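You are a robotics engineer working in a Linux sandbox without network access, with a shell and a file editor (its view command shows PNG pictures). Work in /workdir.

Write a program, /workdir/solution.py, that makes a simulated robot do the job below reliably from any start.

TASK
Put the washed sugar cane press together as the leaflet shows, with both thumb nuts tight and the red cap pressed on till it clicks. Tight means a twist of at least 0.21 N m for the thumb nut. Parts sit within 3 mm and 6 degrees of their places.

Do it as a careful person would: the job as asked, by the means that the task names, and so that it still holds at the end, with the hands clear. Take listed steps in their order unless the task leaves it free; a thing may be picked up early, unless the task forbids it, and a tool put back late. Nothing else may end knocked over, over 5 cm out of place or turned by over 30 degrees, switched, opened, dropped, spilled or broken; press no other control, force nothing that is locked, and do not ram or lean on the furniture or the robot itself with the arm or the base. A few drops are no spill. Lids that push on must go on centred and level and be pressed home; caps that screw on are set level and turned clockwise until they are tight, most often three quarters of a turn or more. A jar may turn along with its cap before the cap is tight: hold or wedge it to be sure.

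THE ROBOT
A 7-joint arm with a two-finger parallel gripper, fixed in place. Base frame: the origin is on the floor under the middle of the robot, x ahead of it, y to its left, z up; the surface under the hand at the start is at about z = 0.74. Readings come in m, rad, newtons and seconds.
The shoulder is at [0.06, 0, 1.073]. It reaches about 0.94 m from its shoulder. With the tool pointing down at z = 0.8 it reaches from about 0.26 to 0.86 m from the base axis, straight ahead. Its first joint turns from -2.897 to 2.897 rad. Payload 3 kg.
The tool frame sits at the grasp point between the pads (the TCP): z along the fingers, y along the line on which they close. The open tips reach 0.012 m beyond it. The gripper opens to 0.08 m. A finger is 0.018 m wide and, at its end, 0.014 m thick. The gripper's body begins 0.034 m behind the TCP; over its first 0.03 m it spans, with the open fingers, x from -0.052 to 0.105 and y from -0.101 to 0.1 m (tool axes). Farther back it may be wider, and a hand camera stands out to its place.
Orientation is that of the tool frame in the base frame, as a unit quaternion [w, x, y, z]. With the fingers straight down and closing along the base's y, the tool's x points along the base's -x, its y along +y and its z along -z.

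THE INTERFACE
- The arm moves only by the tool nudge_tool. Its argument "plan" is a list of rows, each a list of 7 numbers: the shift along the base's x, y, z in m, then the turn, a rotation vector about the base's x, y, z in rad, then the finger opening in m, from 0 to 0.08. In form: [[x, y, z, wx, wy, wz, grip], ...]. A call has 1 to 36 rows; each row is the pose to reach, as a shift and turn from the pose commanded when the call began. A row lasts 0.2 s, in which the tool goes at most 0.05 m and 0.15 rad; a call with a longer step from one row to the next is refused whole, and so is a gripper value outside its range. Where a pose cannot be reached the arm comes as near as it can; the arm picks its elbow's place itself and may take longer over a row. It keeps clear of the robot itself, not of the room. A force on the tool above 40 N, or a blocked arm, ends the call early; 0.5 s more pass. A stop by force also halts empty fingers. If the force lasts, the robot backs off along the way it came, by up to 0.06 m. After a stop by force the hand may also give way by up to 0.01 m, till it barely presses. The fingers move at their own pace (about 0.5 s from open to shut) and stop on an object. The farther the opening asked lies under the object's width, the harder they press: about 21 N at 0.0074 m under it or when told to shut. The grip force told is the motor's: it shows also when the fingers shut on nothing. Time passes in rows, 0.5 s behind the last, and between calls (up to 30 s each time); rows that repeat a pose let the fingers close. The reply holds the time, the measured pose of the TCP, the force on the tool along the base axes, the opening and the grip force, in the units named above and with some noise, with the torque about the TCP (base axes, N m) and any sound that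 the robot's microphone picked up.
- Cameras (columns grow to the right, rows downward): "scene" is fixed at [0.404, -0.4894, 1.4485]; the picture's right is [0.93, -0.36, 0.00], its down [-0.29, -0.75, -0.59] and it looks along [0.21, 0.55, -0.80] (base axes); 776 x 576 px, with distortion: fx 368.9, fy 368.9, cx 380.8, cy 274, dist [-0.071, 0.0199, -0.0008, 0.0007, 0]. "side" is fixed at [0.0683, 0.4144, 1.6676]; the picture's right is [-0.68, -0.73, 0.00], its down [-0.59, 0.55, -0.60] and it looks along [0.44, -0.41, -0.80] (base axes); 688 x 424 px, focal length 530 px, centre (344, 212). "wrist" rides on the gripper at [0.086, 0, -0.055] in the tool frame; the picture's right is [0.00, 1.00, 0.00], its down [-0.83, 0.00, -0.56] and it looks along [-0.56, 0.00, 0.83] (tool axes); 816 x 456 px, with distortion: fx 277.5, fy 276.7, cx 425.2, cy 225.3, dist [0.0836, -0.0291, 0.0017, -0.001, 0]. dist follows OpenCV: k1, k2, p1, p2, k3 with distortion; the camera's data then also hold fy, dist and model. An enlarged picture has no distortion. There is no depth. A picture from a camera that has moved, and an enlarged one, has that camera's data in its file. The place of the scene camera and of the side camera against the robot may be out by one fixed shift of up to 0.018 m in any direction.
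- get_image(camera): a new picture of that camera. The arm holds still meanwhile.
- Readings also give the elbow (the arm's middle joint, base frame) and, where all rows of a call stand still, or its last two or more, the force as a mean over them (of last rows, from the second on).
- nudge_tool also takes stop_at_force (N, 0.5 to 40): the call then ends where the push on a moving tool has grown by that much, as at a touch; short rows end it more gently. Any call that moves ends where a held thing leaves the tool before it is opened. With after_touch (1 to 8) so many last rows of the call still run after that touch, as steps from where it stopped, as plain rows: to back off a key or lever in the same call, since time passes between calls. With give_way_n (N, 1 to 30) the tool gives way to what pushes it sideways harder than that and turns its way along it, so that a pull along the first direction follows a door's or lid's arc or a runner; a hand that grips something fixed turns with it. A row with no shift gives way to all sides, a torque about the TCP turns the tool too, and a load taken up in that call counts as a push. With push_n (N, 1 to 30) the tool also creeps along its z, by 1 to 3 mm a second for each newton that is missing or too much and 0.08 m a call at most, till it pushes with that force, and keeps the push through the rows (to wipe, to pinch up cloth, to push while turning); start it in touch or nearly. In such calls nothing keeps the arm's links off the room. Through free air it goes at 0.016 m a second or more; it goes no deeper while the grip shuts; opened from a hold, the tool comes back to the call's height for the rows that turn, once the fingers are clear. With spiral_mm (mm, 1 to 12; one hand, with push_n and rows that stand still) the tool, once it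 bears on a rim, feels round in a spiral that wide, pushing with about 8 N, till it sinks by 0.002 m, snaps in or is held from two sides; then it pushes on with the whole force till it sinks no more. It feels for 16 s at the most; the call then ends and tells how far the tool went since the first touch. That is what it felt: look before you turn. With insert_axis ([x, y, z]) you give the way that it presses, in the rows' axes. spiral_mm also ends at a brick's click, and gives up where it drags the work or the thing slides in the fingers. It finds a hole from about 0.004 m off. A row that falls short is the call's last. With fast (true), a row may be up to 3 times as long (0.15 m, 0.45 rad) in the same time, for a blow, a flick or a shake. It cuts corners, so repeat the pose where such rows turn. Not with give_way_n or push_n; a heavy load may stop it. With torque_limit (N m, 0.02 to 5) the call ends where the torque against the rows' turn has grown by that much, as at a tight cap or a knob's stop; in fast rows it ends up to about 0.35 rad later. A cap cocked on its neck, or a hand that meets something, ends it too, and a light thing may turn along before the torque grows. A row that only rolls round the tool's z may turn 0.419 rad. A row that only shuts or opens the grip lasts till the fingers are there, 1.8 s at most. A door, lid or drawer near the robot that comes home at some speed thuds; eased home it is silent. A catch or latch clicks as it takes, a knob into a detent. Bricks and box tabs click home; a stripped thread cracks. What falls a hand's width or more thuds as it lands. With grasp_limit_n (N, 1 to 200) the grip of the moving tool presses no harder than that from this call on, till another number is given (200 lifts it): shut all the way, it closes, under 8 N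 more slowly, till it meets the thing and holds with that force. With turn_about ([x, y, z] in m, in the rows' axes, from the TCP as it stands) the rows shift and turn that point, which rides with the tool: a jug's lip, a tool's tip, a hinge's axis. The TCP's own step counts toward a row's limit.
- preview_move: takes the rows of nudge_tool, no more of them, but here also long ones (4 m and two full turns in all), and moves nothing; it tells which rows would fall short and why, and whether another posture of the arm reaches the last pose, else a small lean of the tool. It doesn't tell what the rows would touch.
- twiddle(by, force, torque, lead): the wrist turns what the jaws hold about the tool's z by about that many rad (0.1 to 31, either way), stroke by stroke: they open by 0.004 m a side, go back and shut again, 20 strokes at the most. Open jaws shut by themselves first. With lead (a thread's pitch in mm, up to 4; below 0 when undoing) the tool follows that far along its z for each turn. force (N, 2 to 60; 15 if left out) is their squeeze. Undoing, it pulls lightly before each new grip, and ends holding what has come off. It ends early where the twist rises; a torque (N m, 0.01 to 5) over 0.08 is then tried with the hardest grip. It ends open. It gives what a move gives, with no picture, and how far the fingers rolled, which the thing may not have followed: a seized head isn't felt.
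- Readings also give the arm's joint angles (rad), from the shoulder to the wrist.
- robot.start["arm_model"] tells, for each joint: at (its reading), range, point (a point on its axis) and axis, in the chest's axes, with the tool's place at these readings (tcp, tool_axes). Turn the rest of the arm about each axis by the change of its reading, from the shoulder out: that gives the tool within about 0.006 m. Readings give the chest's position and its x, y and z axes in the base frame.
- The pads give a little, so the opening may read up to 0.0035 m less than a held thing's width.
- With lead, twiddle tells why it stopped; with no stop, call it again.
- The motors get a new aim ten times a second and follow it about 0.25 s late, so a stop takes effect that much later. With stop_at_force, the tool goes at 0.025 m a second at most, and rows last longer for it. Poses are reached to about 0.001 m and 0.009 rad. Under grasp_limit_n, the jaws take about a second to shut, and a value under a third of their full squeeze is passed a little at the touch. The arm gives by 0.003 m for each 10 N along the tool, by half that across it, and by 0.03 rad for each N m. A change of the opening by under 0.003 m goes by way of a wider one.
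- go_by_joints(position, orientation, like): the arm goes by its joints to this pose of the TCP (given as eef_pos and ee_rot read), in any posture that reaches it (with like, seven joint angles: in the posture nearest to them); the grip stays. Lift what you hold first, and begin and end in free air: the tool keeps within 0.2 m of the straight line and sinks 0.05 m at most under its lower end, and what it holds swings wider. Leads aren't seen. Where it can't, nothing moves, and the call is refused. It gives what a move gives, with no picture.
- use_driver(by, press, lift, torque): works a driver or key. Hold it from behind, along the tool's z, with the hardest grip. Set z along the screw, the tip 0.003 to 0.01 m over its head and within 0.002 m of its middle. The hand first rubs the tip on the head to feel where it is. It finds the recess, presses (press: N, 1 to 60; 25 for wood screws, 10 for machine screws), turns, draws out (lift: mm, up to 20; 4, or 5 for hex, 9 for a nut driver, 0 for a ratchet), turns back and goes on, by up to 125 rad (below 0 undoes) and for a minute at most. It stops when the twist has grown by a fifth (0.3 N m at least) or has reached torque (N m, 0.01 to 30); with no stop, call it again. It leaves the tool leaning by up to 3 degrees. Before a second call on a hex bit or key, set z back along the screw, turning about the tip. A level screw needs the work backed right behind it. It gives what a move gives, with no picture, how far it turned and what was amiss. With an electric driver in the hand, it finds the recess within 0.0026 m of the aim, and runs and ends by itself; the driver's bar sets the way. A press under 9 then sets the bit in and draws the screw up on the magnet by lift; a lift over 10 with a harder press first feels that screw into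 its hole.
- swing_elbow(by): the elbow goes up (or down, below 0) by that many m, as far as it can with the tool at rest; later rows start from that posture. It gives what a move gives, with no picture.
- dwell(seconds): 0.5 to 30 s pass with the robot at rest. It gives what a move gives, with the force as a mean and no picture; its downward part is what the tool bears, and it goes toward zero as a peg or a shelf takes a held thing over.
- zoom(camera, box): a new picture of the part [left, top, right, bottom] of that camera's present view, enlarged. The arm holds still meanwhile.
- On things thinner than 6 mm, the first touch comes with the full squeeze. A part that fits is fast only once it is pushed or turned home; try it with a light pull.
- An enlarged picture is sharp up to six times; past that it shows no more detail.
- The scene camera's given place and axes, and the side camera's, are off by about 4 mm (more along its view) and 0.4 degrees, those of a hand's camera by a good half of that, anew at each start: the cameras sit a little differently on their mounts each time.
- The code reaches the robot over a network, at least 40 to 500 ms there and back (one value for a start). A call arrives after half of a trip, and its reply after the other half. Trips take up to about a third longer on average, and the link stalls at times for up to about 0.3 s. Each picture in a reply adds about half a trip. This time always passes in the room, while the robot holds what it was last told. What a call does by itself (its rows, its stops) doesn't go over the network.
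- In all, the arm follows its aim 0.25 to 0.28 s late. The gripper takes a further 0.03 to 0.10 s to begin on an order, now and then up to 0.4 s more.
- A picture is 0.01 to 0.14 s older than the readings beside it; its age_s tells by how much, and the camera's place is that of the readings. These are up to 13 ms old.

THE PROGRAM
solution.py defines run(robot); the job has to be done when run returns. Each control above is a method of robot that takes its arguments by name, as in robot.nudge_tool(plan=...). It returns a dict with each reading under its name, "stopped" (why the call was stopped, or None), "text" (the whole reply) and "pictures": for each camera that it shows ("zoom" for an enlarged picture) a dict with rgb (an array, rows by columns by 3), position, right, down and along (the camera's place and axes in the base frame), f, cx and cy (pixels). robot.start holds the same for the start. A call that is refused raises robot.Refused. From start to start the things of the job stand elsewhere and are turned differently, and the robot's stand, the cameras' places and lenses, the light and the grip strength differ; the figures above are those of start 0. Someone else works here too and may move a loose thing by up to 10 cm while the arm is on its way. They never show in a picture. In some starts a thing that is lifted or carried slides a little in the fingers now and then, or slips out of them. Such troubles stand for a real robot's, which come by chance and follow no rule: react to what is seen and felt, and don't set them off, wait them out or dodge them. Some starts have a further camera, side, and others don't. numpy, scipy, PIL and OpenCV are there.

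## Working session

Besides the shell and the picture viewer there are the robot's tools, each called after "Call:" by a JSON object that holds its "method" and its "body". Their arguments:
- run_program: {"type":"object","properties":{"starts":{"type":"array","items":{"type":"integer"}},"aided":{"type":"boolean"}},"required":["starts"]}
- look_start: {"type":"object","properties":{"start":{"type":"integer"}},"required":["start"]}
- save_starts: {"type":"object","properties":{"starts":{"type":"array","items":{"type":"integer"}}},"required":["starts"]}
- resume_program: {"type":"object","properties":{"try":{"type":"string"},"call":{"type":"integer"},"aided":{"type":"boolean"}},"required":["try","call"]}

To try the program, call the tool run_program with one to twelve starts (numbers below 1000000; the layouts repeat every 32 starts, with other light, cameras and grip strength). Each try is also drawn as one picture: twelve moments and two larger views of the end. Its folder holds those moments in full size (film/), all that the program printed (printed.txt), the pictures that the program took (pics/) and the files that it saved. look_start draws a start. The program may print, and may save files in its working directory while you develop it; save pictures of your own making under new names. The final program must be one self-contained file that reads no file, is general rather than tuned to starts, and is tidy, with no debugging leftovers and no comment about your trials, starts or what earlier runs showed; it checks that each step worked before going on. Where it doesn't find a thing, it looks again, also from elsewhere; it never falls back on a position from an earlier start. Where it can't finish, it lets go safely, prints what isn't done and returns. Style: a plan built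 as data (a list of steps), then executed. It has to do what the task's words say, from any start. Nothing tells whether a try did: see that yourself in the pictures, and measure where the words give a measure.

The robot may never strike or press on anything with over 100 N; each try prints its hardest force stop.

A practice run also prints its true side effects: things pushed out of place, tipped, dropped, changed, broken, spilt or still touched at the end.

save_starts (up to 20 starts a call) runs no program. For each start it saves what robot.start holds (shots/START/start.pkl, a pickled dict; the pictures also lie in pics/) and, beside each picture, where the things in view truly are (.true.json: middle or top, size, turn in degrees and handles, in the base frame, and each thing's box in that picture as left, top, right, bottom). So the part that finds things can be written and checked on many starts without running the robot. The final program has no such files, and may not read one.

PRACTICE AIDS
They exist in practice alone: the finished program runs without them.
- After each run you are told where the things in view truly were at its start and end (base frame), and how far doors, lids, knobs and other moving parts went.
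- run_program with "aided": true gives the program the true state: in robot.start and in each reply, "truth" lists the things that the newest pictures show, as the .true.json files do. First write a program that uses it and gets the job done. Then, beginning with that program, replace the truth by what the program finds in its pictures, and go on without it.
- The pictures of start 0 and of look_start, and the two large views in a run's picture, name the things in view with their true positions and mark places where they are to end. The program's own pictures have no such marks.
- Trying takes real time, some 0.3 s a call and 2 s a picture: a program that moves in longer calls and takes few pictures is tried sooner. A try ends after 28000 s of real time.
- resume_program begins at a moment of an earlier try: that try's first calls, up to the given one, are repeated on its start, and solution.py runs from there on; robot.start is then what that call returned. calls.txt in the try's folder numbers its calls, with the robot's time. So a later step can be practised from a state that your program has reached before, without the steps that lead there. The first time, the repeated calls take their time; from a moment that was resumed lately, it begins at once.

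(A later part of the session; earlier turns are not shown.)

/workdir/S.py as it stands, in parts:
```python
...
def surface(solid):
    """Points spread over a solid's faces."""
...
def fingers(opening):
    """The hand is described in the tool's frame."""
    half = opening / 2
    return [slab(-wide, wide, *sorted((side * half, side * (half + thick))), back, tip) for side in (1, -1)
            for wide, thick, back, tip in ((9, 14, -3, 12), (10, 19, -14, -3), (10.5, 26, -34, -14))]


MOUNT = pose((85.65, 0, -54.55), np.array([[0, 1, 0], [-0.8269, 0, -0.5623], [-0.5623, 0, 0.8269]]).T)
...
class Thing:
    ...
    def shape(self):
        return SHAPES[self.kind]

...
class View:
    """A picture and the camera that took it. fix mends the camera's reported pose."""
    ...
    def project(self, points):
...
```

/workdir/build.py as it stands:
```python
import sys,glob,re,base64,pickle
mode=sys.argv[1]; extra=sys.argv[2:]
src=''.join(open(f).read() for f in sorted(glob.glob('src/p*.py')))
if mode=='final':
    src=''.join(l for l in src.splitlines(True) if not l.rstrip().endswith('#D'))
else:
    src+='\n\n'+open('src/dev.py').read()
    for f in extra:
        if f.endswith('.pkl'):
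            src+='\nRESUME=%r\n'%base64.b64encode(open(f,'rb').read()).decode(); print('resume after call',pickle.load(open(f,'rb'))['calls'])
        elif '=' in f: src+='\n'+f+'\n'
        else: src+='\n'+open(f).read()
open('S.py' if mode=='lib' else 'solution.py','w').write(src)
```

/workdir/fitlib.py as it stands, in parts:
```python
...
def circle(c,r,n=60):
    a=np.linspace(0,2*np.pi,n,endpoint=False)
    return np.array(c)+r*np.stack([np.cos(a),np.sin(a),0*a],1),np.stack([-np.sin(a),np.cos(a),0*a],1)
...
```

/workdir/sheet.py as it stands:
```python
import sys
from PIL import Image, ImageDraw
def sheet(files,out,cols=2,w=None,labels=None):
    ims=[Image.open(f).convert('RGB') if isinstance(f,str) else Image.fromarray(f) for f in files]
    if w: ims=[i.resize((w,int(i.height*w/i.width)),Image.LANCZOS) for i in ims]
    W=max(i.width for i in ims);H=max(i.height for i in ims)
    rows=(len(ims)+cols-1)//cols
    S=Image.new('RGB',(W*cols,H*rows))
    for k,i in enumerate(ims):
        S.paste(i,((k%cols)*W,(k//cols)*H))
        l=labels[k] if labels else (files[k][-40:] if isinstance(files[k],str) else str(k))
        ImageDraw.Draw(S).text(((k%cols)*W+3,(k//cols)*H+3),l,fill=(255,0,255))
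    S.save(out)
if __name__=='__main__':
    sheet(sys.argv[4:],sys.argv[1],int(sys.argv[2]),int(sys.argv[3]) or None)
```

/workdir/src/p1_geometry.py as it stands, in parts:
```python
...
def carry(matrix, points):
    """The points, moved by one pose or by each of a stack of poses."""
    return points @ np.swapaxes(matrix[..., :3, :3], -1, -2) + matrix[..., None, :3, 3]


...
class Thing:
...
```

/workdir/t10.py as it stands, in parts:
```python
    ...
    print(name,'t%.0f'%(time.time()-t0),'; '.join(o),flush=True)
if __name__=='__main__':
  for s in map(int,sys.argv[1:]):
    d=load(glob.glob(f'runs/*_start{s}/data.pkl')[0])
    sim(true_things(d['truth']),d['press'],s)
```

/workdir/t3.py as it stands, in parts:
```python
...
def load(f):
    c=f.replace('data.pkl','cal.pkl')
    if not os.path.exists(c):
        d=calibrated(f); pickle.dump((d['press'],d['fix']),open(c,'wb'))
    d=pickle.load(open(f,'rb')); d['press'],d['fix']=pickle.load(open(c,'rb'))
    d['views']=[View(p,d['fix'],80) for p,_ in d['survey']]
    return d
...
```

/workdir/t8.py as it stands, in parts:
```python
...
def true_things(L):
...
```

View /workdir/tmp/a.png

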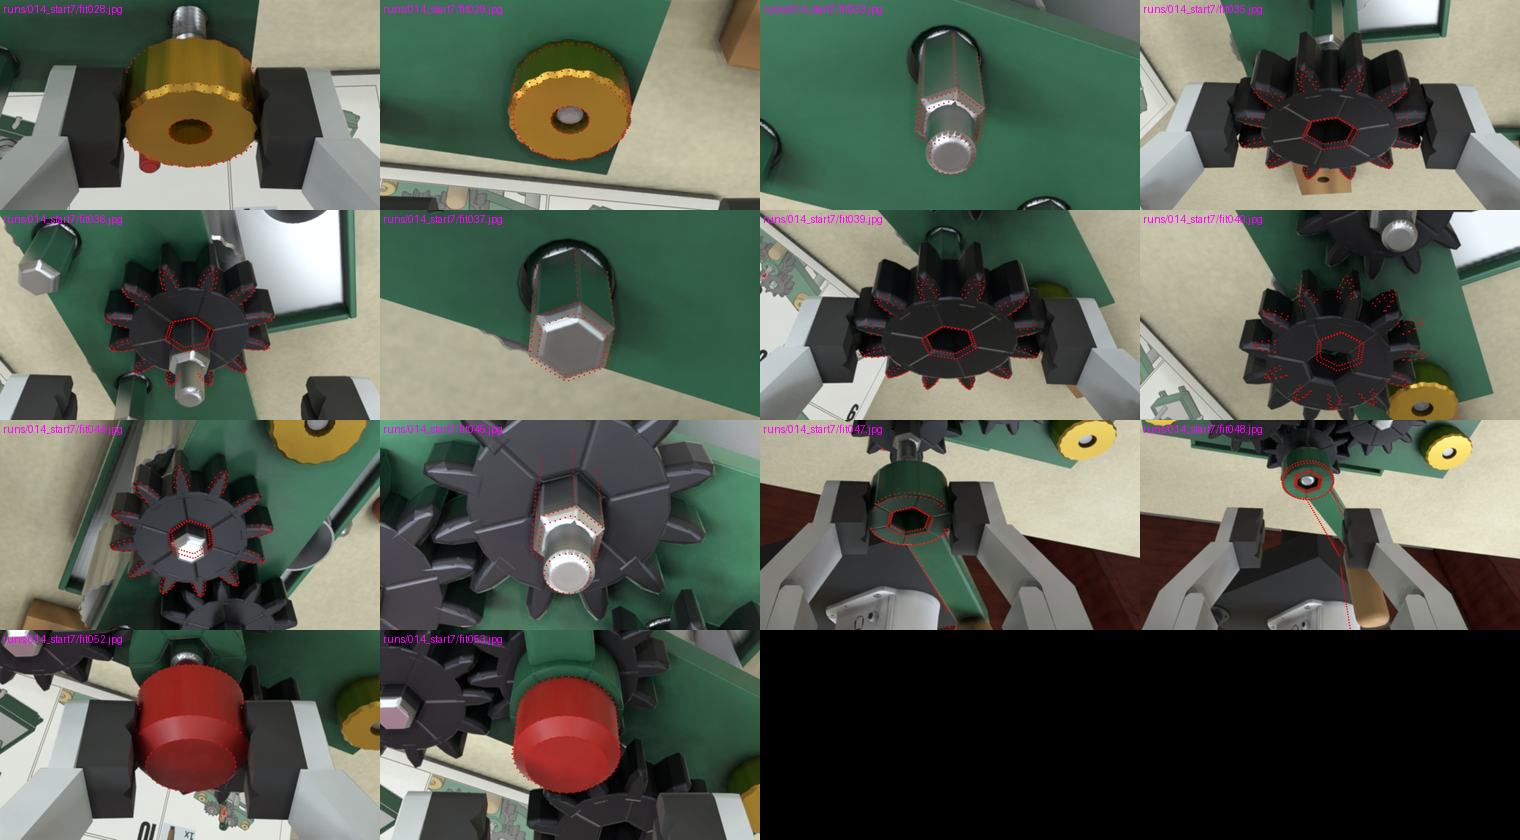

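```bash
cd /workdir
cat > plot.py <<'E'
from t10 import *
def plot(things,press,name,extra=()):
    im=np.full((430,1150,3),255,np.uint8)
    def px(p):
        q=carry(inv(press),p); return np.column_stack([575-q[:,1],200-q[:,0]*0.8]).astype(int) if 0 else np.column_stack([575-q[:,1],200-q[:,0]+0]).astype(int)
    for t in things:
        c=t.cloud
        for (u,v),z in zip(px(c),c[:,2]): cv2.circle(im,(u,v),1,(int(255-min(z*2,255)),0,int(min(z*2,255))),-1)
        cv2.putText(im,t.kind[:7],tuple(px(t.place[None,:3,3])[0]+(10,-25)),0,0.4,(0,120,0))
    for e in extra:
        for u,v in px(e): cv2.circle(im,(u,v),1,(0,200,0),-1)
    for r in (300,780):
        for u,v in px(np.array([[60+r*np.cos(a),r*np.sin(a),0] for a in np.arange(0,6.3,0.02)])): cv2.circle(im,(u,v),1,(150,150,150),-1)
    cv2.putText(im,name,(5,15),0,0.5,(0,0,0)); return im
if __name__=='__main__':
    ims=[]
    for s in sys.argv[1:]:
        d=load(glob.glob(f'runs/*_start{s}/data.pkl')[0]); ims.append(plot([Thing('press',d['press'])]+true_things(d['truth']),d['press'],s))
    cv2.imwrite('tmp/a.png',np.vstack(ims))
E
python3 build.py lib; python3 plot.py 1 5 11
```

```text
(no output)
```

View /workdir/tmp/a.png

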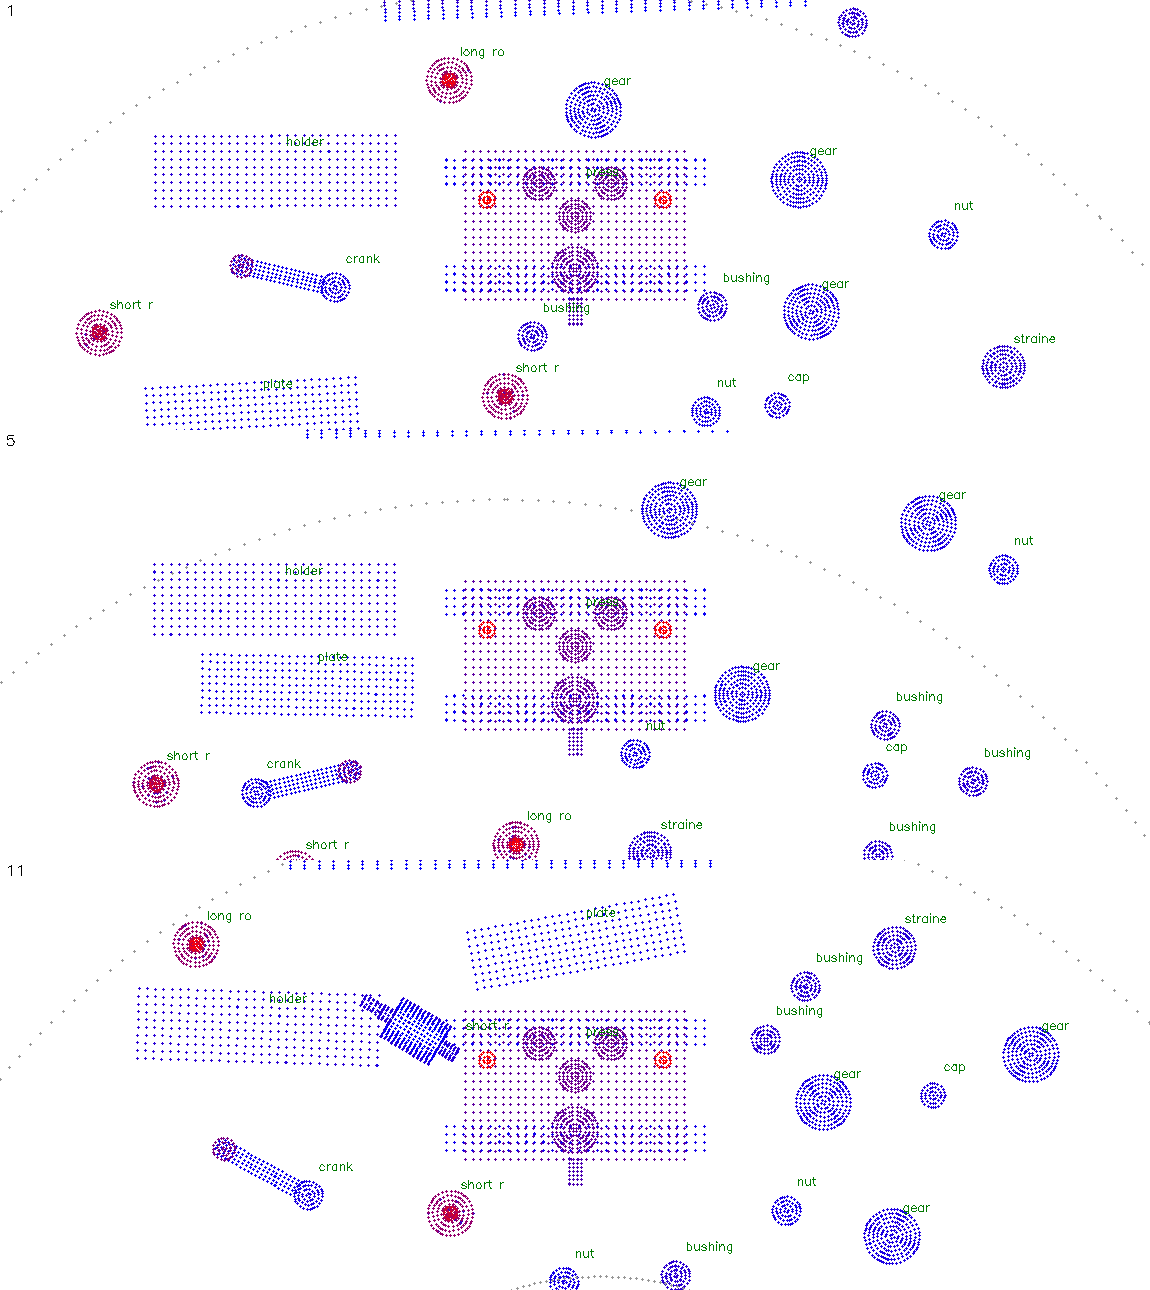

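```bash
cd /workdir && cat > fits.py <<'E'
from S import *
import glob,sys
def load_fit(f):
    d=pickle.load(open(f,'rb')); v=View.__new__(View); vars(v).update(d['view']); v.rgb=cv2.imdecode(d['rgb'],1); v.grains={}
    v.clear=np.ones(v.rgb.shape[:2],np.float32)
    for solid in fingers(d['gap']):
        c=v.project(carry(v.reported@inv(MOUNT),surface(solid))); cv2.fillConvexPoly(v.clear,cv2.convexHull(c.astype(np.int32)),0)
    d['v']=v; d['things']=[Thing(*t) for t in d['things']]; return d
def table(pat,name):
    R={}
    for f in sorted(glob.glob(pat)):
        d=pickle.load(open(f,'rb'))
        if d['name']!=name: continue
        e=d['frame'][:3,:3].T@(d['place']-d['start'])[:3,3]
        R.setdefault(d['kind'],[]).append(e)
    for k,v in R.items(): v=np.array(v); print(name,k,len(v),'med',np.median(v,0).round(1),'sd',v.std(0).round(1))
if __name__=='__main__':
    for n in ('hold','check','shaft'): table(sys.argv[1],n)
E
python3 fits.py 'runs/01[24]_*/fit*.pkl'; python3 - <<'E'
from fits import *
ims=[]
for f in ['runs/014_start14/fit035','runs/014_start14/fit028','runs/014_start14/fit049','runs/014_start14/fit047']:
    ims.append(f+'.jpg')
from sheet import sheet
sheet(ims,'tmp/a.png',2,800)
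E
```

```text
hold strainer 3 med [-0.3 -0.1  1.2] sd [0.  0.1 0.1]
hold bushing 9 med [ 0.5 -0.1  0.4] sd [0.2 0.1 0.1]
hold short roller 9 med [-0.   0.   0.6] sd [0.4 0.2 0.5]
hold long roller 3 med [-0.2 -0.4  0.4] sd [0.6 0.3 1. ]
hold plate 3 med [-0.2 -0.2  1.1] sd [0.2 0.1 0.1]
hold nut 5 med [ 1.8 -0.1 -0.3] sd [0.6 0.1 0.5]
hold gear 7 med [-1.3 -0.1  1.2] sd [0.7 0.1 0.8]
hold crank 2 med [-0.8  0.   0.3] sd [2.3 0.2 1.4]
hold cap 3 med [-1.1 -0.1  1.3] sd [0.5 0.  0.1]
check strainer 3 med [-0.  -0.1  0.1] sd [0.  0.3 0.1]
check bushing 9 med [ 0.4  1.2 -1.4] sd [0.7 0.3 0.2]
check short roller 6 med [ 0.7  0.2 -0.1] sd [0.6 0.4 0.2]
check long roller 3 med [ 0.1  0.5 -0.7] sd [0.2 0.4 0.4]
check plate 3 med [ 0.  -0.8 -1.3] sd [0.2 0.5 0.2]
check nut 5 med [-0.2  0.5 -1.4] sd [1.3 0.2 2.7]
check gear 6 med [ 0.   0.1 -0.5] sd [1.1 0.7 4. ]
check crank 2 med [-1.8 -1.   9.2] sd [0.  0.1 1.2]
check cap 2 med [1.3 0.2 0.4] sd [0.4 0.4 0.3]
shaft long shaft 4 med [-0.2 -0.1 -0.5] sd [0.4 0.7 1.1]
shaft short shaft 4 med [ 0.1  0.3 -1. ] sd [0.3 0.3 0.3]
```

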